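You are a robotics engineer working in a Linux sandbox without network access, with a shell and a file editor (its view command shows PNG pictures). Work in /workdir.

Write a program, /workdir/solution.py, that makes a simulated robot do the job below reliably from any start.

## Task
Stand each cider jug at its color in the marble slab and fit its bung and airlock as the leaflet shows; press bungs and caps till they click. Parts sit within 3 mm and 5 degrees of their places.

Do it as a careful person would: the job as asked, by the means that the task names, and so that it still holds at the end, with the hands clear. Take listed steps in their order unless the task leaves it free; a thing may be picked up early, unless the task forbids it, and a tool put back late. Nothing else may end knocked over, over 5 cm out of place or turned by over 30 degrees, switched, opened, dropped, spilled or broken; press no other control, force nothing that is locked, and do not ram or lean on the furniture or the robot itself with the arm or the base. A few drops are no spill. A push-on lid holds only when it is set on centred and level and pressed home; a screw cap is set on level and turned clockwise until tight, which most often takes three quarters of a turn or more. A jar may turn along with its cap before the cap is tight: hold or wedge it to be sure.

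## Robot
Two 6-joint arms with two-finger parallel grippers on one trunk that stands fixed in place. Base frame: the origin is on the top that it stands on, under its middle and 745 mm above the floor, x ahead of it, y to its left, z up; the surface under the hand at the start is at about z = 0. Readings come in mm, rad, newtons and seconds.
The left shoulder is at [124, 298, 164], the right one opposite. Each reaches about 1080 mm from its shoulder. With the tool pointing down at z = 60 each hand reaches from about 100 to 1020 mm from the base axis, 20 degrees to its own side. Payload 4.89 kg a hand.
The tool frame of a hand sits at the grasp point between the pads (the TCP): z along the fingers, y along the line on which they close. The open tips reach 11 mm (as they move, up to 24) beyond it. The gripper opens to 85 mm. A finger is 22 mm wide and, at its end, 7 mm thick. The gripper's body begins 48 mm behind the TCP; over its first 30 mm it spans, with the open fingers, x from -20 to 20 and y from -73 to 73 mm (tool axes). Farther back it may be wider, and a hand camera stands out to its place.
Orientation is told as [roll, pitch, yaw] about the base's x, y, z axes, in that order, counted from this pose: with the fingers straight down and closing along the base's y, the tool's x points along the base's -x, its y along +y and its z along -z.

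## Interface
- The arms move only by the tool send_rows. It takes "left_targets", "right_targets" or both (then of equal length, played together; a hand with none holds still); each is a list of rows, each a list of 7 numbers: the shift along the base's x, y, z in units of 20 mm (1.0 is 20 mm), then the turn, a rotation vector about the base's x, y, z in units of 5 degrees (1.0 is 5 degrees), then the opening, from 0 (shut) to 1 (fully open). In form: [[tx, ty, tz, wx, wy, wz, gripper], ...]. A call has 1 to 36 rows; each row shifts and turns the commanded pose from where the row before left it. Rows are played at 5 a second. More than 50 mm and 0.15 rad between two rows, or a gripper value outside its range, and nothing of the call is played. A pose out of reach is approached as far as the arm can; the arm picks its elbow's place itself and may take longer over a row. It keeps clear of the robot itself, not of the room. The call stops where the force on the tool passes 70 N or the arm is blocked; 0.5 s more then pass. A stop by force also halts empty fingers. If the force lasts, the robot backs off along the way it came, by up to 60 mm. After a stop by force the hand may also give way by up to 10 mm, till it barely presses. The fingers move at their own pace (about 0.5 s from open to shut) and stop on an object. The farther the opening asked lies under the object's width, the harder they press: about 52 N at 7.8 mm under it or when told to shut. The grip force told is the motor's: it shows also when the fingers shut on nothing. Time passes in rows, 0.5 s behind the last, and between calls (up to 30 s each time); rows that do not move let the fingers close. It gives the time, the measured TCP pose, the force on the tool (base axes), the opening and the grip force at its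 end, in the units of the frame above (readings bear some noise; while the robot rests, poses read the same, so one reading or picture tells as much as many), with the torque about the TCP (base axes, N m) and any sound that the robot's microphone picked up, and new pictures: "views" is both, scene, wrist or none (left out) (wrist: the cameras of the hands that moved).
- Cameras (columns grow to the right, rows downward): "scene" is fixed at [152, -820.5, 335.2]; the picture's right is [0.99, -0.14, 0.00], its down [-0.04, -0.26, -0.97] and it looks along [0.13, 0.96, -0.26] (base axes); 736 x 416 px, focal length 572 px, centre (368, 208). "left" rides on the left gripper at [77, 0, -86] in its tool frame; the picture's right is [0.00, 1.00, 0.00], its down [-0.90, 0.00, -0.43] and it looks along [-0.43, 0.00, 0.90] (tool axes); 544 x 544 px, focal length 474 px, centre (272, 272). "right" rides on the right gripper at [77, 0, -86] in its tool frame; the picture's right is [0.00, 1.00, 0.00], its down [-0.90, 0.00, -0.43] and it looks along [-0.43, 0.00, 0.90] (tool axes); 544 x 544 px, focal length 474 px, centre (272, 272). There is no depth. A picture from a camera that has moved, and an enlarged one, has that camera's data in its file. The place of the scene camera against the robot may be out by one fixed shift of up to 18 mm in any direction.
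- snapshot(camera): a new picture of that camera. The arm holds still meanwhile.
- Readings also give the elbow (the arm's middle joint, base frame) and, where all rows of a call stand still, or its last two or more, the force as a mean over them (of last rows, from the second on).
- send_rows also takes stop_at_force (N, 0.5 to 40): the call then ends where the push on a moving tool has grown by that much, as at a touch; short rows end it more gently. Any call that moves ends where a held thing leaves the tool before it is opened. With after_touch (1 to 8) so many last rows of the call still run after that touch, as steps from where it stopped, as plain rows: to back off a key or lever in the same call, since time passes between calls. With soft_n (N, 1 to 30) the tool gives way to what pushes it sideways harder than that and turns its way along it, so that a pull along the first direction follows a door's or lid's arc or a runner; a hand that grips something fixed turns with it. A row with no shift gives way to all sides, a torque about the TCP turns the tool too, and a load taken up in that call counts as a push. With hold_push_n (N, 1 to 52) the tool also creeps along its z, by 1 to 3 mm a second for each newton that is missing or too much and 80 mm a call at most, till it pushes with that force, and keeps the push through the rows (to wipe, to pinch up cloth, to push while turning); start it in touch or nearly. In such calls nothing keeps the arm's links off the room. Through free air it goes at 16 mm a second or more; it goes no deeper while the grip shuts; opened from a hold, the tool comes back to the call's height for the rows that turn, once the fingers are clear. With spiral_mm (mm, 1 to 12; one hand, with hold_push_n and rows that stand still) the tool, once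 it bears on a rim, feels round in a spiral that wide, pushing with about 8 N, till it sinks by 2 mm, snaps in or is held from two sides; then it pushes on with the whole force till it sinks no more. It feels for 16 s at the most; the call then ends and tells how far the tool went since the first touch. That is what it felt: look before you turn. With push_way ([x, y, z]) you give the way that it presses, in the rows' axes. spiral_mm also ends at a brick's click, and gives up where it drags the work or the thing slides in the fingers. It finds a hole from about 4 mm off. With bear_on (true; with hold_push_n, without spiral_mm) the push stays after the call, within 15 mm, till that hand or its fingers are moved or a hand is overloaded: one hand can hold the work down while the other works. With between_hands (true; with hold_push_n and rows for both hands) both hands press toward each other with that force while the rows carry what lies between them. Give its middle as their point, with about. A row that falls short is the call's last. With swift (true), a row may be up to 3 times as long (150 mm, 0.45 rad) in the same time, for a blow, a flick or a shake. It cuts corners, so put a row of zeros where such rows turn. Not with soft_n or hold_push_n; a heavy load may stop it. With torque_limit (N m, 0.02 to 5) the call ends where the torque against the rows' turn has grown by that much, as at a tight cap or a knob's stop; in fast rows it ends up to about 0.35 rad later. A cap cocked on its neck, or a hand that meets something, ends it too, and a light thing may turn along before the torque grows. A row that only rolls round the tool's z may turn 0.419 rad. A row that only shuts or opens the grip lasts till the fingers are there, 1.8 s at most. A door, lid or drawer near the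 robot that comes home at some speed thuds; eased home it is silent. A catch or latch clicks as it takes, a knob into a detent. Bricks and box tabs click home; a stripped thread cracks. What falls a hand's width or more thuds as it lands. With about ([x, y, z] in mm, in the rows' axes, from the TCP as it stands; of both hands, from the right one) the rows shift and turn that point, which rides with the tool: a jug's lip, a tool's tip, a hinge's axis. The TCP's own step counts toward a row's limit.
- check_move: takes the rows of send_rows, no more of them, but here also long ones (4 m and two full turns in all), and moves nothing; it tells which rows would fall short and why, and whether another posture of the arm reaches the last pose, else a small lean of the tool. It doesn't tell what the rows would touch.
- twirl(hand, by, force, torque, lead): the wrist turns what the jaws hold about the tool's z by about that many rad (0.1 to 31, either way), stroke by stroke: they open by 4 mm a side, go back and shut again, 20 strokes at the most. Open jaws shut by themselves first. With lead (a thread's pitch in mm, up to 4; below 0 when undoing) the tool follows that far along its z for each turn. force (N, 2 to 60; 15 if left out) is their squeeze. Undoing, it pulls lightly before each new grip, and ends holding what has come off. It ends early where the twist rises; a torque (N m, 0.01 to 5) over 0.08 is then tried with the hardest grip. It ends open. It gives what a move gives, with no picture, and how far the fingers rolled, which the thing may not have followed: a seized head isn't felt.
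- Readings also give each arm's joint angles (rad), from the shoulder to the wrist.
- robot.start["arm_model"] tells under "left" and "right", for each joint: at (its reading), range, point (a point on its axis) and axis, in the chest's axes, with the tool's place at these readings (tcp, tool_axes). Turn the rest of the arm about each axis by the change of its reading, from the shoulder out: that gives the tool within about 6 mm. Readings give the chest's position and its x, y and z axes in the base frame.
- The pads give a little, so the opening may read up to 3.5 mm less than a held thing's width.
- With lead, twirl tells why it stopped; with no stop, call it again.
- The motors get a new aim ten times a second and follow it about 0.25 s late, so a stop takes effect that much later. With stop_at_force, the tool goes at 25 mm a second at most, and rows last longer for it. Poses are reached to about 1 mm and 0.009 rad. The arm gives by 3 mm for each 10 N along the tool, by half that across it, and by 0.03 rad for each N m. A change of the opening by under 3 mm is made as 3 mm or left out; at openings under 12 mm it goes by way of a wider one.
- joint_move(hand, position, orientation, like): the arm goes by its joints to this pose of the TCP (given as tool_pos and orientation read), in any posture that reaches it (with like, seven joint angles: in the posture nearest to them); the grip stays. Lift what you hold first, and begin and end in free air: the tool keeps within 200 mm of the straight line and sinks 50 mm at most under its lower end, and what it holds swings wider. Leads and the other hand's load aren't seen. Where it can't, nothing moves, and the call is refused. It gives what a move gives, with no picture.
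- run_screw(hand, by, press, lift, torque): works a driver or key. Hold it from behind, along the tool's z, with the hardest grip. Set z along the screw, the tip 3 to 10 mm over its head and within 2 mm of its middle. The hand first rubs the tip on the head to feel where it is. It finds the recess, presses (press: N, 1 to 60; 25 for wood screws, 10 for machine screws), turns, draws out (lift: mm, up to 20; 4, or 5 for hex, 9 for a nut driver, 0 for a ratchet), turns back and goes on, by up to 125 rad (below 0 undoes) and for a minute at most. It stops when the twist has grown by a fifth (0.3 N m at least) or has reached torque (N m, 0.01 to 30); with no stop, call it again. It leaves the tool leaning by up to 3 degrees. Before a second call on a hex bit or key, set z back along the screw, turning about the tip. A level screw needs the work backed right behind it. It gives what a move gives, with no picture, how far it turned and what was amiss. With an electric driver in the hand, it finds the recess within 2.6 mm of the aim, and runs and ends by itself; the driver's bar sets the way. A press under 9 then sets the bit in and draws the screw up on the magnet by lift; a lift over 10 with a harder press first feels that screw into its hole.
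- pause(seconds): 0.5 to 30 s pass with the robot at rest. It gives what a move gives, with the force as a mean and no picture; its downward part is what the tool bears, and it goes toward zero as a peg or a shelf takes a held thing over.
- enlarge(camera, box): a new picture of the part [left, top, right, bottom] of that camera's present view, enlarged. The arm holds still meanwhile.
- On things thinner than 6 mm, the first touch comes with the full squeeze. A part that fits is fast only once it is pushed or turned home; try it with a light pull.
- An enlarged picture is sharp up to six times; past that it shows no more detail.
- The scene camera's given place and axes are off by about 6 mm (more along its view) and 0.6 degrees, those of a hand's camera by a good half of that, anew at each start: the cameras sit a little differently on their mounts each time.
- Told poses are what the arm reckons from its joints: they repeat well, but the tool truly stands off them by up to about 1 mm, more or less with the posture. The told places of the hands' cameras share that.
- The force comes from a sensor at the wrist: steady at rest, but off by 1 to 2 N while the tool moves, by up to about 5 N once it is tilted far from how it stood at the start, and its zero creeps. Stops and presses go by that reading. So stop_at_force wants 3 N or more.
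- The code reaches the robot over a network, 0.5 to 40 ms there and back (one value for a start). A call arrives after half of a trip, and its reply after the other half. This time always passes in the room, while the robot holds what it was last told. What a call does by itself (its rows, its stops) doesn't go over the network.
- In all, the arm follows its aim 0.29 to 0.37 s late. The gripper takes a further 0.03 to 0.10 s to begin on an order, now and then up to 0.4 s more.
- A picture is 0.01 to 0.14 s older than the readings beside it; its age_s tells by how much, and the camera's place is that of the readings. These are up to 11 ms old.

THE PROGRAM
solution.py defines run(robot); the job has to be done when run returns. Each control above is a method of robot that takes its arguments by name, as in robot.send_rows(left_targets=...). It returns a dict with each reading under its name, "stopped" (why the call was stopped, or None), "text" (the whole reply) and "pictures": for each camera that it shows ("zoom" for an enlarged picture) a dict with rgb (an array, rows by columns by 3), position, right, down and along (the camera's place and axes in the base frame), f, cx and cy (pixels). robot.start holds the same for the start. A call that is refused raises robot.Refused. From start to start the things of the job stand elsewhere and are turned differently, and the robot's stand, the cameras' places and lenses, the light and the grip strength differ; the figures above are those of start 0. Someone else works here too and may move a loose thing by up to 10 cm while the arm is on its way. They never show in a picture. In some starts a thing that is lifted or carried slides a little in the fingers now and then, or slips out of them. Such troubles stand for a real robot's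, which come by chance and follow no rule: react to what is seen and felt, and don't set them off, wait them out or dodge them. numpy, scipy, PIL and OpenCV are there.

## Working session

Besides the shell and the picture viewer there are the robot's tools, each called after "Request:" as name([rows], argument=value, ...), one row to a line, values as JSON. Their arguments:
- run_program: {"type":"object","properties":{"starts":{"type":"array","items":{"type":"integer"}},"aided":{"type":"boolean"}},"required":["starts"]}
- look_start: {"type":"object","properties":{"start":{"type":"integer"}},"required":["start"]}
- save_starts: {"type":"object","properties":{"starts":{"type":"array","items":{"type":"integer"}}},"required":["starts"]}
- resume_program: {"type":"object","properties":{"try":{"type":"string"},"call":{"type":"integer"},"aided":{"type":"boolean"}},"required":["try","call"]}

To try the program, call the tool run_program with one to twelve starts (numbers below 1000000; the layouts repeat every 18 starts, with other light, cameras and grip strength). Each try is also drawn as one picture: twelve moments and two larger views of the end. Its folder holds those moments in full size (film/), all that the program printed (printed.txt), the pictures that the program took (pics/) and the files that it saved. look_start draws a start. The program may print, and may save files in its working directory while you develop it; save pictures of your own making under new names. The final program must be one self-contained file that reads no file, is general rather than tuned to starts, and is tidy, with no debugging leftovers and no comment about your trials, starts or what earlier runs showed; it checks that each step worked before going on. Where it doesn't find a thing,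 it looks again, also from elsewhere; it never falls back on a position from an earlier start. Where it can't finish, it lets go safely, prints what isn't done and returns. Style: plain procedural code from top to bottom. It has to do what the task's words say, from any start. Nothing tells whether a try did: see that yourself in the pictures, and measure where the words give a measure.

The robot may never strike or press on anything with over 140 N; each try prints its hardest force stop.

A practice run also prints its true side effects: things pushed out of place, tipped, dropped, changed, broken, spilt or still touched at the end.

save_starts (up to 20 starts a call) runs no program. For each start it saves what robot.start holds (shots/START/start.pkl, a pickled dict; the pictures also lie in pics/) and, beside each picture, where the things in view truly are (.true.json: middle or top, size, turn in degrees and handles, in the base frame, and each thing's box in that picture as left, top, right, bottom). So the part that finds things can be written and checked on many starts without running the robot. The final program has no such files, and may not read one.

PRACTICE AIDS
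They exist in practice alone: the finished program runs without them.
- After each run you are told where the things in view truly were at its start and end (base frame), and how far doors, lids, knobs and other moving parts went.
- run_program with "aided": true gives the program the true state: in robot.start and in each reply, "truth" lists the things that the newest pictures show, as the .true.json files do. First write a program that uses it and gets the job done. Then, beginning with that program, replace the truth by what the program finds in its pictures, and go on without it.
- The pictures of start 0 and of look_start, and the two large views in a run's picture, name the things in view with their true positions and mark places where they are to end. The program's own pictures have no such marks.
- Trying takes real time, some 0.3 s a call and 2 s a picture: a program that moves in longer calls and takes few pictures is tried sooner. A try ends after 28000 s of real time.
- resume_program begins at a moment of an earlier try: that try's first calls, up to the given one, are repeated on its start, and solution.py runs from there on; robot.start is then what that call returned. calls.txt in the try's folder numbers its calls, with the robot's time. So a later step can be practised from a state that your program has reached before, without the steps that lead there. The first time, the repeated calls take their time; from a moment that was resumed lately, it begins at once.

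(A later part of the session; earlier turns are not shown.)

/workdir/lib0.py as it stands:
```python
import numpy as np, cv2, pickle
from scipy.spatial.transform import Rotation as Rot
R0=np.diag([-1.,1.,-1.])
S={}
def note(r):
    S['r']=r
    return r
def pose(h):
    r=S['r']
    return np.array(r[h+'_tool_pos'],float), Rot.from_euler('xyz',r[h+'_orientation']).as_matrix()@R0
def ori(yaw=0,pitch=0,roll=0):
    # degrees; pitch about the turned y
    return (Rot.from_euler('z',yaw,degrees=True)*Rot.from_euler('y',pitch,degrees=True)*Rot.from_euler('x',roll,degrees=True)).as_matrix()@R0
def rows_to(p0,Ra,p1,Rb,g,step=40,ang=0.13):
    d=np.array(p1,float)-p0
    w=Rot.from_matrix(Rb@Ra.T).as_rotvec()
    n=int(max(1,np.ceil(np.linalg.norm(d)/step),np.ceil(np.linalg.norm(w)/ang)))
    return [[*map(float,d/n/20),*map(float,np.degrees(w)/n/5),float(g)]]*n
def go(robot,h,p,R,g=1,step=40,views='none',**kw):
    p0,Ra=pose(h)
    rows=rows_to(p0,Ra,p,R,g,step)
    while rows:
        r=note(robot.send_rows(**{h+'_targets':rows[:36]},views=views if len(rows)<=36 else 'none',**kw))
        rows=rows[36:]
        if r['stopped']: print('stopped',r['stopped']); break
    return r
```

View /workdir/pics/a.png

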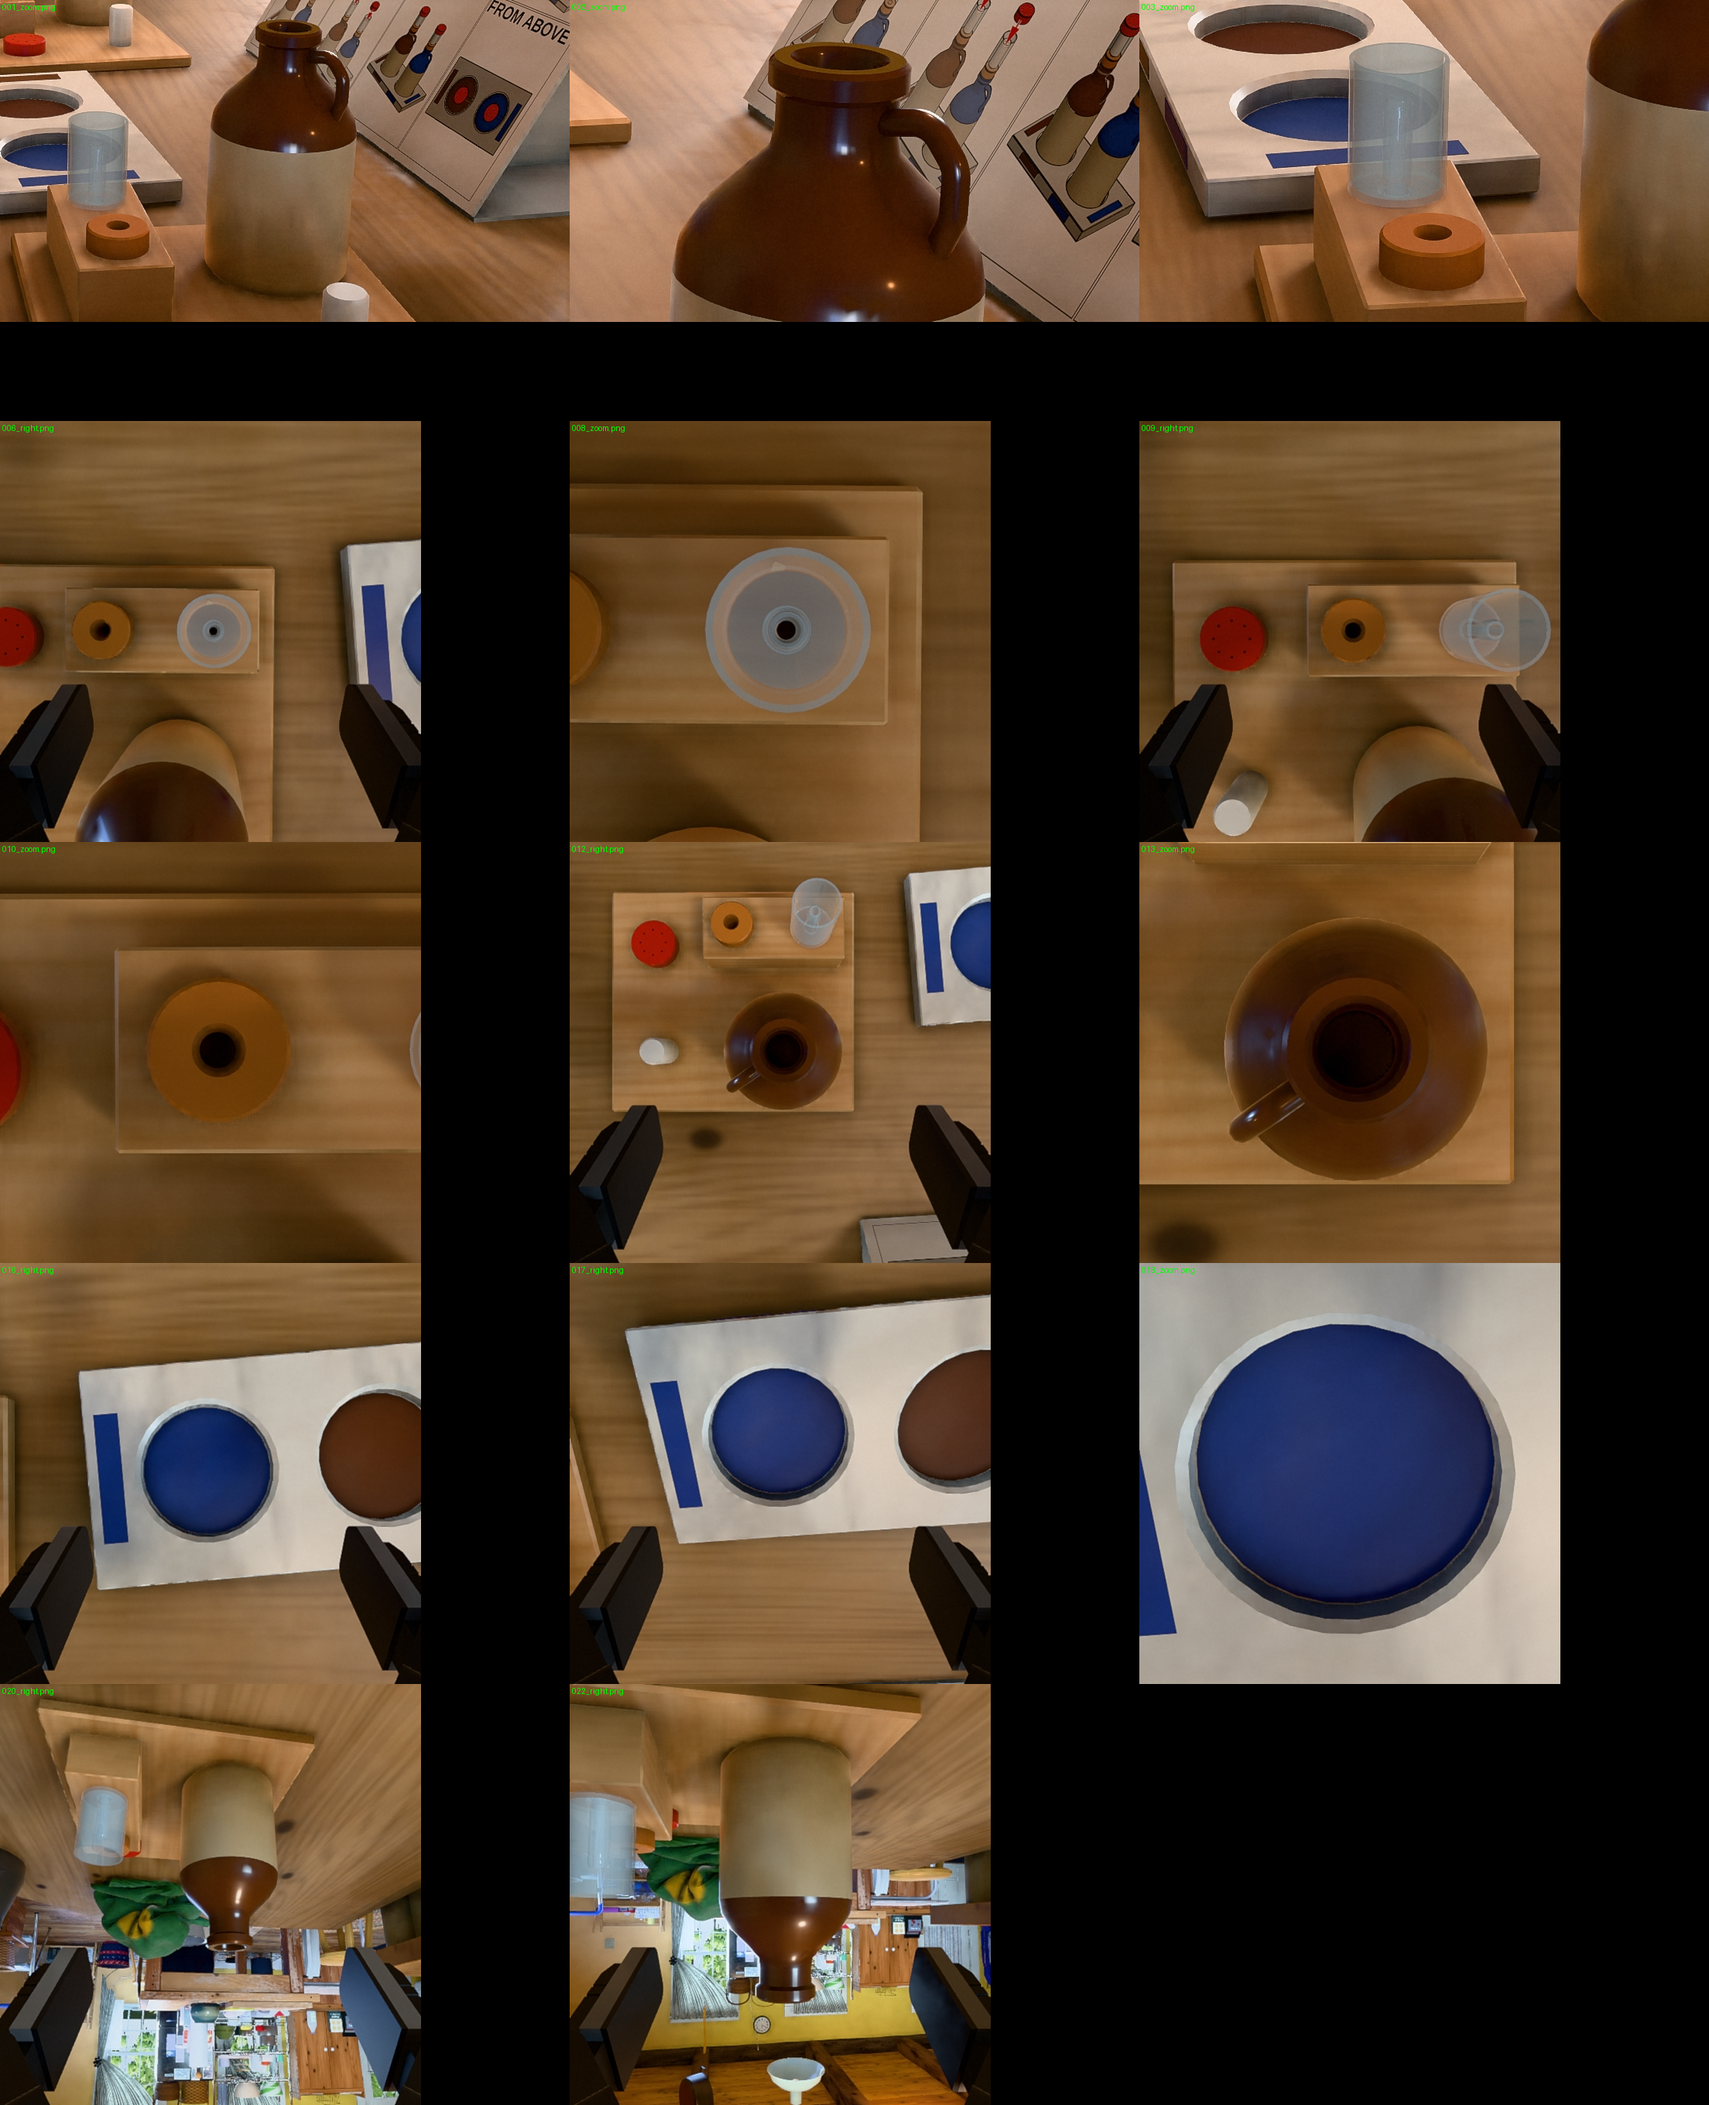

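```bash
cd /workdir; cat lib0.py > aided.py; cat >> aided.py <<'E'
import json
T={}
LOG=[]
def upd(r):
    note(r)
    return r
def brief(tag,r,h):
    extra=[l for l in r['text'].split('\n') if not l.startswith(('left_','right_','chest','t:','left joints','right joints'))]
    print(f"[{r['t']:.1f}] {tag}: p",r[h+'_tool_pos'],'o',r[h+'_orientation'],'F',r[h+'_ft_force'],'T',r[h+'_ft_torque'],'w',r[h+'_gripper_width'],r[h+'_finger_force'],r['stopped'],extra)
def find(r,name,near):
    c=[t for t in r['truth'] if name in t['name']]
    if not c: return None
    return min(c,key=lambda t:np.hypot(*(np.array(t['centre'][:2])-near[:2])))
def still(robot,h,g,n=2,**kw):
    return note(robot.send_rows(**{h+'_targets':[[0,0,0,0,0,0,g]]*n},**kw))
def look(robot,h,xy,ztop,yaw,g,depth=160,lat=35):
    R=ori(yaw)
    fw=-R[:,0]
    p=np.array([xy[0],xy[1],ztop+depth-86])+fw*(77-lat)
    go(robot,h,p,R,g)
    r=still(robot,h,g,1,views='wrist')
    keep(r,h)
    return r
def keep(r,h,tag=''):
    LOG.append({k:v for k,v in r.items()})
TIP={'jug':22.5,'bung':22.8,'chamber':22.7,'float':23.7,'cap':22.0}
W={'jug':35,'bung':33,'chamber':34,'float':22,'cap':40}
GRIP={'jug':16,'bung':10,'chamber':25,'float':10,'cap':10}
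SAFE=270
def run(robot):
    try: job(robot)
    finally:
        for r in LOG:
            for p in r['pictures'].values(): p['rgb']=cv2.imencode('.png',p['rgb'])[1]
        pickle.dump(LOG,open('log.pkl','wb'))
def job(robot):
    note(robot.start)
    home={'left':np.array([330,480,330.]),'right':np.array([330,-330,330.])}
    col={'left':'blue','right':'brown'}
    for h in home:
        p,R=pose(h); go(robot,h,[p[0],p[1],360],R)
    things={}
    for h,y in (('right',-200),('left',400)):
        go(robot,h,[350,y,360],ori(0,25.5)); r=still(robot,h,1,1,views='wrist'); keep(r,h)
        b=find(r,col[h]+' jug board',np.array([325,y]))
        for n in ('jug','bung','chamber','float','cap'):
            things[h,n]=find(r,'stoneware' if n=='jug' else n,np.array(b['centre']))
        go(robot,h,[330,90,360],ori(0,25.5)); r=still(robot,h,1,1,views='wrist'); keep(r,h)
        slab=find(r,'slab',np.array([300,90]))
        go(robot,h,home[h],ori(0))
    for n in ('jug','bung','chamber','float','cap'):
        for h in ('left','right'):
            nm='stoneware' if n=='jug' else n
            t=things[h,n]
            yaw=t['yaw'] if n=='jug' else {'bung':-90,'chamber':-90,'float':-45,'cap':-90}[n]
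            g0=(W[n]+22)/85
            go(robot,h,[*t['centre'][:2],SAFE],ori(yaw),g0)
            for k in range(3):
                r=look(robot,h,t['centre'],t['foot_top_z'][1],yaw,g0,depth=160 if n in('jug','chamber') else 210)
                t2=find(r,nm,np.array(t['centre']))
                moved=np.hypot(*(np.array(t2['centre'])-t['centre'])[:2])>2
                if moved: print('MOVED',t,t2)
                t=t2
                if not moved: break
            c=np.array(t['centre'][:2]); top=t['foot_top_z'][1]
            if n=='jug': c=c-np.array([np.cos(np.radians(t['yaw'])),np.sin(np.radians(t['yaw']))]); yaw=t['yaw']
            zg=top-GRIP[n]+TIP[n]
            go(robot,h,[*c,max(pose(h)[0][2],top+50)],ori(yaw),g0)
            r=go(robot,h,[*c,top+40],ori(yaw),g0)
            r=go(robot,h,[*c,zg],ori(yaw),g0,stop_at_force=8,views='wrist'); brief(n+' down',r,h); keep(r,h)
            t2=find(r,nm,c)
            if np.hypot(*(np.array(t2['centre'])-t['centre'])[:2])>2: print('MOVED late',t,t2)
            g=max(0,(W[n]-(8 if n in('jug','bung','cap') else 4))/85)
            r=still(robot,h,g,3,views='none'); brief(n+' grip',r,h)
            r=go(robot,h,[*c,zg+45],ori(yaw),g,step=15,views='wrist'); brief(n+' lift',r,h); keep(r,h); print('    ',find(r,nm,c))
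            zc=330 if n=='jug' else 310
            r=go(robot,h,[*c,zc],ori(yaw),g,step=30); brief(n+' up',r,h)
            u=np.array([np.cos(np.radians(slab['yaw'])),np.sin(np.radians(slab['yaw']))])
            q=np.array(slab['centre'][:2])+u*(55 if h=='left' else -55)
            yaw2=slab['yaw'] if n=='jug' else -20
            r=go(robot,h,[*q,zc],ori(yaw2),g,step=30,views='wrist'); brief(n+' over',r,h); keep(r,h); print('    ',find(r,nm,q))
            s2=find(r,'slab',q)
            if s2 and s2['centre']!=slab['centre']: print('SLAB moved',slab,s2); slab=s2
            u=np.array([np.cos(np.radians(slab['yaw'])),np.sin(np.radians(slab['yaw']))])
            q=np.array(slab['centre'][:2])+u*(55 if h=='left' else -55)
            if r[h+'_gripper_width']<W[n]-3.7:
                print('LOST'); r=note(robot.send_rows(**{h+'_targets':[[0,0,0,0,0,0,g]]},views='both')); keep(r,h); print(r['truth']); return
            if n!='jug':
                j=find(r,col[h]+' stoneware',q)
                q=np.array(j['centre'][:2])-np.array([np.cos(np.radians(j['yaw'])),np.sin(np.radians(j['yaw']))])
                lip=j['foot_top_z'][1]
                ztop={'bung':lip,'chamber':lip+12,'float':lip+60,'cap':lip+60}[n]
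                seat={'bung':lip+12,'chamber':lip+60,'float':lip+60+GRIP[n]+1.5,'cap':lip+63}[n]
                r=look(robot,h,q,ztop,yaw2,g,depth=190 if n=='chamber' else 160)
            else: seat=148
            zs=seat-GRIP[n]+TIP[n]
            clear={'jug':25,'bung':22,'chamber':40,'float':34,'cap':15}[n]
            go(robot,h,[*q,zs+clear+5],ori(yaw2),g,step=25)
            r=go(robot,h,[*q,zs+clear],ori(yaw2),g,views='wrist'); brief(n+' hover',r,h); keep(r,h); print('    ',find(r,nm,q))
            r=go(robot,h,[*q,zs-(0 if n=='float' else 6)],ori(yaw2),g,step=3,stop_at_force=6); brief(n+' touch (seat z %.1f)'%zs,r,h)
            if n in('bung','cap'):
                for f in (12,20,30,40,50):
                    r=still(robot,h,g,5,hold_push_n=f); brief(n+' push %d'%f,r,h)
                    if 'click' in r['text']: break
            r=still(robot,h,g0,3,views='wrist'); brief(n+' open',r,h); keep(r,h); print('    ',find(r,nm,q))
            p,R=pose(h)
            go(robot,h,p+[0,0,50],R,g0,step=20)
            r=look(robot,h,q,seat,yaw2,g0); print('    ',find(r,nm,q))
            p,R=pose(h)
            go(robot,h,[p[0],p[1],310],R,g0)
            go(robot,h,home[h],ori(-30),g0)
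E
cp aided.py solution.py
```

```text
(no output)
```

Request:
run_program(starts=[0], aided=true)

```text
start 0: the program ran to its end; ended at 96 s after 61 calls; force stops 0; side effects: cider bung is still touched; picture: runs/005_start0/film.png
truly, at the start (base frame, mm): marble jug slab middle [269.0, 53.0, 9.0], turned -85.0 degrees; brown stoneware jug middle [370.0, -196.0, 83.0], turned -55.0 degrees; airlock chamber middle [270.0, -172.0, 55.0], turned -90.0 degrees; airlock float middle [370.0, -300.0, 31.0], turned -90.0 degrees; blue stoneware jug middle [367.0, 395.0, 83.0], turned -50.0 degrees; airlock chamber middle [265.0, 410.0, 55.0], turned -85.0 degrees; airlock float middle [375.0, 291.0, 31.0], turned -85.0 degrees; rubber bung middle [270.0, -235.0, 46.0], turned -90.0 degrees; airlock cap middle [275.0, -308.0, 18.0], turned -90.0 degrees; rubber bung middle [270.0, 348.0, 46.0], turned -85.0 degrees; airlock cap middle [281.0, 275.0, 18.0], turned -85.0 degrees; airlock leaflet middle [608.0, 93.0, 133.0], turned -86.0 degrees; brown jug board middle [325.0, -240.0, 24.0], turned -90.0 degrees; blue jug board middle [326.0, 347.0, 24.0], turned -85.0 degrees
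truly, at the end (base frame, mm): marble jug slab middle [269.0, 53.0, 9.0], turned -85.0 degrees; brown stoneware jug middle [264.0, 107.0, 77.0], turned -85.0 degrees; airlock chamber middle [270.0, -172.0, 55.0], turned -90.0 degrees; airlock float middle [370.0, -300.0, 31.0], turned -90.0 degrees; blue stoneware jug middle [272.0, -4.0, 77.0], turned -85.0 degrees; airlock chamber middle [265.0, 410.0, 55.0], turned -85.0 degrees; airlock float middle [375.0, 291.0, 31.0], turned -85.0 degrees; rubber bung middle [270.0, -235.0, 46.0], turned -90.0 degrees; airlock cap middle [275.0, -308.0, 18.0], turned -90.0 degrees; rubber bung middle [275.0, -2.0, 283.0], turned -15.0 degrees; brown jug board middle [325.0, -240.0, 24.0], turned -90.0 degrees; small green t-shirt middle [317.0, -526.0, 32.0], its own corners (two of the hem, then the upper outer ends) [[241.0, -531.0, 2.0], [311.0, -523.0, 1.0], [370.0, -620.0, 1.0], [264.0, -456.0, 1.0]], the middle of its top edge [409.0, -552.0, 2.0], 20% lying open; airlock leaflet middle [608.0, 93.0, 133.0], turned -86.0 degrees
'yaw': -85.0, 'tilt': 0, 'foot_top_z': [76.0, 104.0]}
[92.2] bung up: p [270.4, 347.6, 310.4] o [0.002, 0.002, -1.571] F [-0.4, -0.3, -0.7] T [0.03, -0.06, 0.0] w 28.0 9.7 None []
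[95.2] bung over: p [273.4, -2.3, 310.5] o [0.007, 0.001, -0.352] F [-0.1, -0.5, -0.8] T [0.06, 0.0, 0.01] w 28.0 9.0 None []
     {'name': 'rubber bung', 'centre': [274.0, -2.0, 283.0], 'size': [33.0, 33.0, 28.0], 'yaw': -15.0, 'tilt': 0, 'foot_top_z': [269.0, 297.0]}
LOST
[{'name': 'marble jug slab', 'centre': [269.0, 53.0, 9.0], 'size': [260.0, 136.0, 18.0], 'yaw': -85.0, 'tilt': 0, 'foot_top_z': [0.0, 18.0]}, {'name': 'brown stoneware jug', 'centre': [264.0, 107.0, 77.0], 'size': [82.0, 80.0, 142.0], 'yaw': -85.0, 'tilt': 0, 'foot_top_z': [6.0, 148.0]}, {'name': 'airlock chamber', 'centre': [270.0, -172.0, 55.0], 'size': [34.0, 34.0, 82.0], 'yaw': -90.0, 'tilt': 0, 'foot_top_z': [14.0, 96.0]}, {'name': 'airlock float', 'centre': [370.0, -300.0, 31.0], 'size': [22.0, 22.0, 37.0], 'yaw': -90.0, 'tilt': 0, 'foot_top_z': [12.0, 49.0]}, {'name': 'blue stoneware jug', 'centre': [272.0, -4.0, 77.0], 'size': [82.0, 80.0, 142.0], 'yaw': -85.0, 'tilt': 0, 'foot_top_z': [6.0, 148.0]}, {'name': 'airlock chamber', 'centre': [265.0, 410.0, 55.0], 'size': [34.0, 34.0, 82.0], 'yaw': -85.0, 'tilt': 0, 'foot_top_z': [14.0, 96.0]}, {'name': 'airlock float', 'centre': [375.0, 291.0, 31.0], 'size': [22.0, 22.0, 37.0], 'yaw': -85.0, 'tilt': 0, 'foot_top_z': [12.0, 49.0]}, {'name': 'rubber bung', 'centre': [270.0, -235.0, 46.0], 'size': [33.0, 33.0, 28.0], 'yaw': -90.0, 'tilt': 0, 'foot_top_z': [32.0, 60.0]}, {'name': 'airlock cap', 'centre': [275.0, -308.0, 18.0], 'size': [40.0, 40.0, 12.0], 'yaw': -90.0, 'tilt': 0, 'foot_top_z': [12.0, 24.0]}, {'name': 'rubber bung', 'centre': [275.0, -2.0, 283.0], 'size': [33.0, 33.0, 28.0], 'yaw': -15.0, 'tilt': 0, 'foot_top_z': [269.0, 297.0]}, {'name': 'brown jug board', 'centre': [325.0, -240.0, 24.0], 'size': [220.0, 200.0, 48.0], 'yaw': -90.0, 'tilt':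 0, 'foot_top_z': [0.0, 48.0]}, {'name': 'small green t-shirt', 'centre': [317.0, -526.0, 32.0], 'corners': [[370.0, -636.0, 13.0], [425.0, -555.0, 2.0], [249.0, -439.0, 13.0], [216.0, -479.0, 2.0]], 'top_z': 108.0, 'own_corners': [[241.0, -531.0, 2.0], [311.0, -523.0, 1.0], [370.0, -620.0, 1.0], [264.0, -456.0, 1.0]], 'lies_open': 0.2, 'neck': [409.0, -552.0, 2.0]}, {'name': 'airlock leaflet', 'centre': [608.0, 93.0, 133.0], 'size': [420.0, 193.0, 265.0], 'yaw': -86.0, 'tilt': 0, 'foot_top_z': [0.0, 265.0]}]
```

```bash
cd /workdir; cut -c1-260 runs/005_start0/printed.txt; ls runs/005_start0
```

```text
[26.9] jug down: p [366.5, 396.3, 160.8] o [0.005, 0.005, -0.874] F [-0.1, -0.3, 0.7] T [0.04, -0.02, 0.03] w 57.2 0.0 None []
[28.5] jug grip: p [366.3, 396.1, 161.0] o [0.009, 0.005, -0.874] F [-0.7, -1.0, 0.6] T [0.18, -0.09, 0.01] w 34.0 41.2 None []
[29.7] jug lift: p [366.6, 395.8, 205.9] o [-0.005, -0.005, -0.874] F [0.0, 0.0, -6.4] T [0.03, -0.01, -0.01] w 34.0 41.0 None []
     {'name': 'blue stoneware jug', 'centre': [368.0, 393.0, 128.0], 'size': [82.0, 80.0, 142.0], 'yaw': -50.0, 'tilt': 1, 'foot_top_z': [56.0, 200.0]}
[31.4] jug up: p [366.6, 395.6, 329.2] o [0.0, 0.0, -0.874] F [-0.3, -0.2, -6.0] T [0.05, -0.05, 0.0] w 34.0 41.0 None []
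[34.9] jug over: p [273.6, -2.5, 331.0] o [0.007, 0.002, -1.478] F [-0.1, -0.1, -5.9] T [0.03, -0.01, 0.0] w 34.0 41.2 None []
     {'name': 'blue stoneware jug', 'centre': [274.0, -4.0, 253.0], 'size': [82.0, 80.0, 142.0], 'yaw': -85.0, 'tilt': 0, 'foot_top_z': [182.0, 324.0]}
[37.6] jug hover: p [273.4, -1.3, 179.7] o [-0.002, -0.005, -1.485] F [-0.6, 0.0, -5.7] T [0.01, -0.09, 0.03] w 34.0 41.9 None []
     {'name': 'blue stoneware jug', 'centre': [273.0, -4.0, 102.0], 'size': [82.0, 80.0, 142.0], 'yaw': -85.0, 'tilt': 1, 'foot_top_z': [30.0, 174.0]}
stopped stopped in row 11 (left hand): the force on the tool changed by as much as was asked; the commanded pose now lies on the row's line, as far along as the tool got
[40.4] jug touch (seat z 154.5): p [273.2, -1.6, 155.5] o [0.0, 0.004, -1.485] F [-0.7, 0.0, -5.2] T [0.01, -0.07, 0.02] w 34.0 40.9 stopped in row 11 (left hand): the force on the tool changed by as much as was asked; the commanded pose now lies on the row's 
[41.8] jug open: p [273.2, -1.6, 155.4] o [0.0, 0.004, -1.485] F [0.0, -0.6, 0.5] T [0.07, -0.01, 0.01] w 57.6 0.1 None []
     {'name': 'blue stoneware jug', 'centre': [272.0, -4.0, 77.0], 'size': [82.0, 80.0, 142.0], 'yaw': -85.0, 'tilt': 0, 'foot_top_z': [6.0, 148.0]}
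     {'name': 'blue stoneware jug', 'centre': [272.0, -4.0, 77.0], 'size': [82.0, 80.0, 142.0], 'yaw': -85.0, 'tilt': 0, 'foot_top_z': [6.0, 148.0]}
[57.4] jug down: p [368.6, -195.3, 160.7] o [0.0, 0.0, -0.963] F [0.3, 0.9, 0.6] T [-0.12, 0.04, 0.02] w 57.2 0.0 None []
[59.0] jug grip: p [368.9, -195.0, 160.8] o [-0.002, 0.0, -0.963] F [0.5, 1.6, 0.1] T [-0.09, 0.01, 0.0] w 34.0 41.5 None []
[60.3] jug lift: p [370.0, -195.6, 205.6] o [0.002, 0.0, -0.955] F [-0.4, -0.1, -5.5] T [0.03, -0.05, -0.01] w 34.0 40.6 None []
     {'name': 'brown stoneware jug', 'centre': [371.0, -196.0, 128.0], 'size': [82.0, 80.0, 142.0], 'yaw': -55.0, 'tilt': 0, 'foot_top_z': [57.0, 199.0]}
[62.0] jug up: p [368.7, -195.5, 330.3] o [0.0, 0.002, -0.964] F [0.4, 0.4, -6.2] T [-0.06, 0.06, 0.0] w 34.0 41.5 None []
[64.8] jug over: p [264.7, 109.0, 329.9] o [0.003, -0.005, -1.484] F [0.3, 0.5, -5.6] T [-0.04, 0.04, 0.0] w 34.0 41.2 None []
     {'name': 'brown stoneware jug', 'centre': [265.0, 107.0, 252.0], 'size': [82.0, 80.0, 142.0], 'yaw': -85.0, 'tilt': 0, 'foot_top_z': [181.0, 323.0]}
[67.4] jug hover: p [263.8, 107.4, 179.5] o [-0.003, 0.0, -1.483] F [0.6, 0.5, -5.9] T [-0.06, 0.08, 0.0] w 34.0 41.1 None []
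     {'name': 'brown stoneware jug', 'centre': [264.0, 106.0, 102.0], 'size': [82.0, 80.0, 142.0], 'yaw': -85.0, 'tilt': 0, 'foot_top_z': [31.0, 173.0]}
stopped stopped in row 11 (right hand): the force on the tool changed by as much as was asked; the commanded pose now lies on the row's line, as far along as the tool got
[70.3] jug touch (seat z 154.5): p [264.0, 107.6, 154.8] o [-0.003, 0.0, -1.483] F [0.1, 0.4, -5.9] T [-0.05, 0.01, 0.02] w 34.0 41.4 stopped in row 11 (right hand): the force on the tool changed by as much as was asked; the commanded pose now lies on the row'
[71.7] jug open: p [263.9, 107.5, 154.8] o [0.007, 0.005, -1.483] F [0.4, 0.6, 0.7] T [-0.08, 0.05, 0.01] w 57.6 0.0 None []
     {'name': 'brown stoneware jug', 'centre': [264.0, 107.0, 77.0], 'size': [82.0, 80.0, 142.0], 'yaw': -85.0, 'tilt': 0, 'foot_top_z': [6.0, 148.0]}
     {'name': 'brown stoneware jug', 'centre': [264.0, 107.0, 77.0], 'size': [82.0, 80.0, 142.0], 'yaw': -85.0, 'tilt': 0, 'foot_top_z': [6.0, 148.0]}
[87.5] bung down: p [269.6, 348.8, 72.9] o [-0.002, 0.0, -1.571] F [-0.1, 0.2, 0.6] T [-0.02, -0.02, 0.02] w 54.4 0.0 None []
[89.0] bung grip: p [269.6, 348.7, 73.4] o [-0.002, 0.0, -1.571] F [0.0, -0.4, 2.5] T [0.02, 0.0, 0.01] w 28.0 9.5 None []
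[90.2] bung lift: p [270.0, 347.8, 116.9] o [0.002, 0.0, -1.571] F [-0.3, 0.2, -0.1] T [-0.03, -0.04, -0.01] w 28.0 9.7 None []
     {'name': 'rubber bung', 'centre': [270.0, 347.0, 90.0], 'size': [33.0, 33.0, 28.0], 'yaw': -85.0, 'tilt': 0, 'foot_top_z': [76.0, 104.0]}
[92.2] bung up: p [270.4, 347.6, 310.4] o [0.002, 0.002, -1.571] F [-0.4, -0.3, -0.7] T [0.03, -0.06, 0.0] w 28.0 9.7 None []
[95.2] bung over: p [273.4, -2.3, 310.5] o [0.007, 0.001, -0.352] F [-0.1, -0.5, -0.8] T [0.06, 0.0, 0.01] w 28.0 9.0 None []
     {'name': 'rubber bung', 'centre': [274.0, -2.0, 283.0], 'size': [33.0, 33.0, 28.0], 'yaw': -15.0, 'tilt': 0, 'foot_top_z': [269.0, 297.0]}
LOST
[{'name': 'marble jug slab', 'centre': [269.0, 53.0, 9.0], 'size': [260.0, 136.0, 18.0], 'yaw': -85.0, 'tilt': 0, 'foot_top_z': [0.0, 18.0]}, {'name': 'brown stoneware jug', 'centre': [264.0, 107.0, 77.0], 'size': [82.0, 80.0, 142.0], 'yaw': -85.0, 'tilt': 0, 
calls.txt
film
film.png
log.pkl
pics
printed.txt
solution.py
```

```bash
cd /workdir; cat lib0.py > solution.py; cat >> solution.py <<'E'
C={}
def err(h,p,R):
    q,Q=pose(h)
    return np.round(q-p,2), np.round(Rot.from_matrix(Q@R.T).as_rotvec()*1000,1)
def mv(robot,h,p,R,g=1,step=40,extra=0,**kw):
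    rows=rows_to(*C[h],p,R,g,step)+[[0,0,0,0,0,0,g]]*extra
    r=note(robot.send_rows(**{h+'_targets':rows},**kw)); C[h]=(np.array(p,float),R)
    return r
def run(robot):
    note(robot.start)
    h='right'
    C[h]=pose(h)
    mv(robot,h,[550,-113,360],ori(0))
    rng=np.random.default_rng(0)
    for k in range(8):
        p=np.array([300,50,220])+rng.uniform(-60,60,3); R=ori(rng.uniform(-90,0))
        mv(robot,h,p,R); print('arrive',*err(h,p,R))
        mv(robot,h,p,R); print('   still',*err(h,p,R))
        mv(robot,h,p,R,extra=3); print('   still',*err(h,p,R))
        for j in range(4):
            q,Q=pose(h)
            mv(robot,h,C[h][0]+p-q,R@Q.T@C[h][1],extra=1); print('   fix',*err(h,p,R))
    mv(robot,h,[420,50,200],ori(0))
    for w in (85,60,40,33,22,0):
        mv(robot,h,[420,50,34],ori(0),w/85,extra=3)
        r=mv(robot,h,[420,50,5],ori(0),w/85,step=2,stop_at_force=3)
        print(w,r['right_gripper_width'],r['right_tool_pos'],r['right_ft_force'],r['stopped'])
        C[h]=pose(h)
        r=mv(robot,h,C[h][0],C[h][1],w/85,extra=2)
        print('    ',r['right_tool_pos'],r['right_ft_force'],r['right_finger_force'])
        mv(robot,h,[420,50,40],ori(0),w/85)
    print(r['text'])
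E
```

```text
(no output)
```

Request:
run_program(starts=[0], aided=true)

```text
start 0: the program ran to its end; ended at 106 s after 82 calls; force stops 0; side effects: none; picture: runs/006_start0/film.png
truly, at the start (base frame, mm): marble jug slab middle [269.0, 53.0, 9.0], turned -85.0 degrees; brown stoneware jug middle [370.0, -196.0, 83.0], turned -55.0 degrees; airlock chamber middle [270.0, -172.0, 55.0], turned -90.0 degrees; airlock float middle [370.0, -300.0, 31.0], turned -90.0 degrees; blue stoneware jug middle [367.0, 395.0, 83.0], turned -50.0 degrees; airlock chamber middle [265.0, 410.0, 55.0], turned -85.0 degrees; airlock float middle [375.0, 291.0, 31.0], turned -85.0 degrees; rubber bung middle [270.0, -235.0, 46.0], turned -90.0 degrees; airlock cap middle [275.0, -308.0, 18.0], turned -90.0 degrees; rubber bung middle [270.0, 348.0, 46.0], turned -85.0 degrees; airlock cap middle [281.0, 275.0, 18.0], turned -85.0 degrees; airlock leaflet middle [608.0, 93.0, 133.0], turned -86.0 degrees; brown jug board middle [325.0, -240.0, 24.0], turned -90.0 degrees; blue jug board middle [326.0, 347.0, 24.0], turned -85.0 degrees
truly, at the end (base frame, mm): marble jug slab middle [269.0, 53.0, 9.0], turned -85.0 degrees; brown stoneware jug middle [370.0, -196.0, 83.0], turned -55.0 degrees; airlock chamber middle [270.0, -172.0, 55.0], turned -90.0 degrees; airlock float middle [370.0, -300.0, 31.0], turned -90.0 degrees; blue stoneware jug middle [367.0, 395.0, 83.0], turned -50.0 degrees; airlock chamber middle [265.0, 410.0, 55.0], turned -85.0 degrees; airlock float middle [375.0, 291.0, 31.0], turned -85.0 degrees; rubber bung middle [270.0, -235.0, 46.0], turned -90.0 degrees; airlock cap middle [275.0, -308.0, 18.0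], turned -90.0 degrees; rubber bung middle [270.0, 348.0, 46.0], turned -85.0 degrees; airlock cap middle [281.0, 275.0, 18.0], turned -85.0 degrees; airlock leaflet middle [608.0, 93.0, 133.0], turned -86.0 degrees; brown jug board middle [325.0, -240.0, 24.0], turned -90.0 degrees; blue jug board middle [326.0, 347.0, 24.0], turned -85.0 degrees
 0.39] [ 3.9 -2.1 -5.1]
   fix [-0.57 -0.76  0.29] [-3.6 -0.1  4.9]
   fix [-0.27  0.44 -1.01] [ 3.9 -2.1 -5.1]
   fix [0.53 0.24 0.29] [-3.5  8.5  4.9]
85 85.2 [419.5, 50.2, 10.0] [1.0, 0.5, 1.7] stopped in row 15 (right hand): the force on the tool changed by as much as was asked; the commanded pose now lies on the row's line, as far along as the tool got
     [419.5, 50.2, 10.0] [1.0, 0.4, 1.7] 0.1
60 60.0 [419.6, 50.0, 18.1] [0.1, 0.8, 0.7] stopped in row 10 (right hand): the force on the tool changed by as much as was asked; the commanded pose now lies on the row's line, as far along as the tool got
     [419.6, 50.0, 18.1] [0.0, 0.7, 0.6] 0.3
40 40.0 [420.7, 49.8, 22.0] [0.1, 0.6, 1.4] stopped in row 9 (right hand): the force on the tool changed by as much as was asked; the commanded pose now lies on the row's line, as far along as the tool got
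     [420.7, 49.8, 22.0] [0.2, 0.7, 1.0] 0.2
33 33.2 [419.8, 50.3, 22.7] [0.1, 0.3, 1.2] stopped in row 8 (right hand): the force on the tool changed by as much as was asked; the commanded pose now lies on the row's line, as far along as the tool got
     [419.8, 50.3, 22.7] [0.0, 0.3, 0.9] 0.1
22 22.0 [419.7, 49.9, 23.5] [0.6, 0.6, 0.8] stopped in row 8 (right hand): the force on the tool changed by as much as was asked; the commanded pose now lies on the row's line, as far along as the tool got
     [419.7, 49.9, 23.5] [0.5, 0.5, 0.8] 0.1
0 0.0 [420.1, 50.1, 23.5] [0.0, 0.3, 1.4] stopped in row 8 (right hand): the force on the tool changed by as much as was asked; the commanded pose now lies on the row's line, as far along as the tool got
     [420.1, 50.1, 23.5] [-0.1, 0.0, 1.1] 39.4
t: 105.2
left_tool_pos: [548.0, 523.9, 298.8]
left_orientation: [0.0, 0.0, 0.0]
left_ft_force: [-0.3, -0.3, 0.6]
left_mean force: [-0.33, -0.29, 0.61]
left_ft_torque: [0.05, -0.05, 0.0]
left_gripper_width: 85.2
left_finger_force: 0.2
left_joint angles: [-0.482, -0.019, 0.0, 1.714, 1.693, 1.571, -0.482]
left_elbow: [56.0, 410.0, 589.1]
right_tool_pos: [420.1, 50.1, 23.5]
right_orientation: [0.0, -0.002, -0.003]
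right_ft_force: [-0.1, 0.0, 1.1]
right_mean force: [-0.02, 0.11, 1.11]
right_ft_torque: [0.01, 0.01, 0.01]
right_gripper_width: 0.0
right_finger_force: 39.4
right_joint angles: [0.689, 0.483, 0.0, 1.866, 2.351, 1.571, 0.693]
right_elbow: [208.1, -289.0, 540.1]
right joints allow a turn about the tool's z of: [2.269, -3.665]
chest position: [-0.1, 0.1, 164.0]
chest axes: [[1.0, 0.0, 0.0], [0.0, 1.0, 0.0], [0.0, 0.0, 1.0]]
```

```bash
cd /workdir; cut -c1-260 runs/006_start0/printed.txt
```

```text
arrive [-0.74  0.73 -0.32] [ 2.1 -3.9  1.8]
   still [-0.24  0.63 -0.52] [ 0.1 -4.   1.8]
   still [-0.24  0.63 -0.52] [ 0.1 -4.   1.8]
   fix [-0.34 -0.47 -0.42] [ 1.9  5.  -7.2]
   fix [-0.64  0.73  0.38] [ 0.1 -3.   1.8]
   fix [ 0.56 -0.67 -0.52] [ 0.1 -3.   1.8]
   fix [-0.24  0.23  0.58] [1.9 5.1 1.8]
arrive [-0.89  0.57 -0.9 ] [ 4.6 -2.1  2.9]
   still [-0.59  0.57 -0.8 ] [ 4.6 -2.1  0.9]
   still [-0.59  0.57 -0.7 ] [ 4.6 -2.1  0.9]
   fix [ 0.41 -0.63  0.3 ] [-4.5 -0.2  0.9]
   fix [-0.59  0.57  0.2 ] [-4.5 -0.2  0.9]
   fix [ 0.51  0.47 -0.8 ] [ 4.6 -2.1  0.9]
   fix [-0.29 -0.43  0.3 ] [-2.5  6.6 -8.1]
arrive [-0.43  0.29 -0.5 ] [-2.  -2.  -1.5]
   still [-0.23  0.29 -0.6 ] [-2.  -0.   2.5]
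   still [-0.23  0.29 -0.6 ] [-2.  -0.   2.5]
   fix [-0.23  0.29 -0.6 ] [-2.  -0.   2.5]
   fix [ 0.37 -0.11  1.  ] [ 7.  -2.  -5.5]
   fix [-0.33  0.19 -0.3 ] [-2.  -0.   2.5]
   fix [-0.33  0.19 -0.2 ] [-2.  -0.   2.5]
arrive [-0.29  0.27 -0.16] [-0.8 -4.4 -0.1]
   still [-0.19  0.77 -0.26] [-0.8 -4.4 -0.1]
   still [-0.09  0.77 -0.36] [-0.8 -4.4 -0.1]
   fix [-0.29 -0.43 -0.26] [ 1.5  5.6 -0.1]
   fix [-0.29 -0.33 -0.26] [-0.8 -4.4 -0.1]
   fix [0.51 0.47 0.54] [ 1.1 -3.8 -0.1]
   fix [-0.19 -0.33 -0.56] [ 1.5  5.6 -0.1]
arrive [-0.68  1.12 -0.47] [-3.9 -3.1  1.8]
   still [-0.58  0.82 -0.27] [-1.1 -3.4 -1.2]
   still [-0.58  0.82 -0.27] [-1.1 -3.4 -1.2]
   fix [ 0.32 -0.28 -0.17] [-1.1 -3.4 -1.2]
   fix [ 0.42 -0.28 -0.27] [-0.7  5.8 -0.2]
   fix [-0.68  0.02  0.43] [-1.9 -4.   7.8]
   fix [ 0.22 -0.38  0.53] [ 8.3  4.  -1.2]
arrive [-0.6  -0.11  0.03] [ 5.  -9.   4.2]
   still [-0.1   0.09  0.03] [ 2.2 -6.   3.2]
   still [-0.1   0.09  0.03] [ 2.2 -6.   3.2]
   fix [0.   0.29 0.03] [-3.2  4.3  2.2]
   fix [0.   0.29 0.03] [-3.2  4.3 -5.8]
   fix [-0.1   0.19 -0.07] [ 2.7 -5.2  3.2]
   fix [0.   0.29 0.03] [ 5.2  2.7 -5.8]
arrive [ 0.55  0.46 -0.27] [ 4.1  1.9 -0.9]
   still [ 0.25  0.46 -0.37] [ 4.1  1.9 -2.9]
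   still [ 0.25  0.36 -0.37] [ 4.1  1.9 -2.9]
   fix [ 0.25  0.46 -0.47] [-4.9  2.1  5.1]
   fix [-0.95 -0.24  0.93] [ 1.8 -7.1 -2.9]
   fix [ 0.15 -0.44 -0.17] [3.1 1.9 6.1]
   fix [ 0.15  0.56 -0.27] [-4.9  2.2 -2.9]
arrive [-0.67  0.44  0.09] [-5.2 -1.2  1.9]
   still [-0.67  0.44  0.19] [-4.4 -0.7  4.9]
   still [-0.67  0.44  0.19] [-4.4 -0.7  4.9]
   fix [0.83 0.44 0.39] [ 3.9 -2.1 -5.1]
   fix [-0.57 -0.76  0.29] [-3.6 -0.1  4.9]
   fix [-0.27  0.44 -1.01] [ 3.9 -2.1 -5.1]
   fix [0.53 0.24 0.29] [-3.5  8.5  4.9]
85 85.2 [419.5, 50.2, 10.0] [1.0, 0.5, 1.7] stopped in row 15 (right hand): the force on the tool changed by as much as was asked; the commanded pose now lies on the row's line, as far along as the tool got
     [419.5, 50.2, 10.0] [1.0, 0.4, 1.7] 0.1
60 60.0 [419.6, 50.0, 18.1] [0.1, 0.8, 0.7] stopped in row 10 (right hand): the force on the tool changed by as much as was asked; the commanded pose now lies on the row's line, as far along as the tool got
     [419.6, 50.0, 18.1] [0.0, 0.7, 0.6] 0.3
40 40.0 [420.7, 49.8, 22.0] [0.1, 0.6, 1.4] stopped in row 9 (right hand): the force on the tool changed by as much as was asked; the commanded pose now lies on the row's line, as far along as the tool got
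     [420.7, 49.8, 22.0] [0.2, 0.7, 1.0] 0.2
33 33.2 [419.8, 50.3, 22.7] [0.1, 0.3, 1.2] stopped in row 8 (right hand): the force on the tool changed by as much as was asked; the commanded pose now lies on the row's line, as far along as the tool got
     [419.8, 50.3, 22.7] [0.0, 0.3, 0.9] 0.1
22 22.0 [419.7, 49.9, 23.5] [0.6, 0.6, 0.8] stopped in row 8 (right hand): the force on the tool changed by as much as was asked; the commanded pose now lies on the row's line, as far along as the tool got
     [419.7, 49.9, 23.5] [0.5, 0.5, 0.8] 0.1
0 0.0 [420.1, 50.1, 23.5] [0.0, 0.3, 1.4] stopped in row 8 (right hand): the force on the tool changed by as much as was asked; the commanded pose now lies on the row's line, as far along as the tool got
     [420.1, 50.1, 23.5] [-0.1, 0.0, 1.1] 39.4
t: 105.2
left_tool_pos: [548.0, 523.9, 298.8]
left_orientation: [0.0, 0.0, 0.0]
left_ft_force: [-0.3, -0.3, 0.6]
left_mean force: [-0.33, -0.29, 0.61]
left_ft_torque: [0.05, -0.05, 0.0]
left_gripper_width: 85.2
left_finger_force: 0.2
left_joint angles: [-0.482, -0.019, 0.0, 1.714, 1.693, 1.571, -0.482]
left_elbow: [56.0, 410.0, 589.1]
right_tool_pos: [420.1, 50.1, 23.5]
right_orientation: [0.0, -0.002, -0.003]
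right_ft_force: [-0.1, 0.0, 1.1]
right_mean force: [-0.02, 0.11, 1.11]
right_ft_torque: [0.01, 0.01, 0.01]
right_gripper_width: 0.0
right_finger_force: 39.4
right_joint angles: [0.689, 0.483, 0.0, 1.866, 2.351, 1.571, 0.693]
right_elbow: [208.1, -289.0, 540.1]
right joints allow a turn about the tool's z of: [2.269, -3.665]
chest position: [-0.1, 0.1, 164.0]
chest axes: [[1.0, 0.0, 0.0], [0.0, 1.0, 0.0], [0.0, 0.0, 1.0]]
```

```bash
cd /workdir
python3 - <<'E'
s=open('lib0.py').read()
s=s[:s.index('def go(')]+'''C={}
def go(robot,h,p,R,g=1,step=40,views='none',**kw):
    if h not in C: C[h]=pose(h)
    rows=rows_to(*C[h],p,R,g,step)
    while rows:
        r=note(robot.send_rows(**{h+'_targets':rows[:36]},views=views if len(rows)<=36 else 'none',**kw))
        rows=rows[36:]
        if r['stopped']:
            C[h]=pose(h); return r
    C[h]=(np.array(p,float),R)
    return r
'''
a=open('aided.py').read()
a=s+a[a.index('import json'):]
open('lib0.py','w').write(s)
a=a.replace("if r[h+'_gripper_width']<W[n]-3.7:","if r[h+'_finger_force']<3 or r['stopped']:")
a=a.replace("brief(n+' push %d'%f,r,h)","brief(n+' push %d'%f,r,h); C[h]=pose(h)")
a=a.replace("(W[n]-(8 if n in('jug','bung','cap') else 4))/85","(W[n]-{'jug':9,'bung':12,'cap':8,'chamber':4,'float':4}[n])/85")
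a=a.replace("r['stopped'],extra)","(r['stopped'] or '')[:100],[e for e in extra if not e.startswith('stopped')])")
a=a.replace("print('    ',find(r,nm,c))","show(r,nm,c)").replace("print('    ',find(r,nm,q))","show(r,nm,q)")
a=a.replace("def still(","def show(r,nm,c):\n    t=find(r,nm,c)\n    print('      ',t and (t['name'],t['centre'],t['yaw'],t['tilt'],t['foot_top_z']))\ndef still(")
open('aided.py','w').write(a)
E
cp aided.py solution.py
```

```text
(no output)
```

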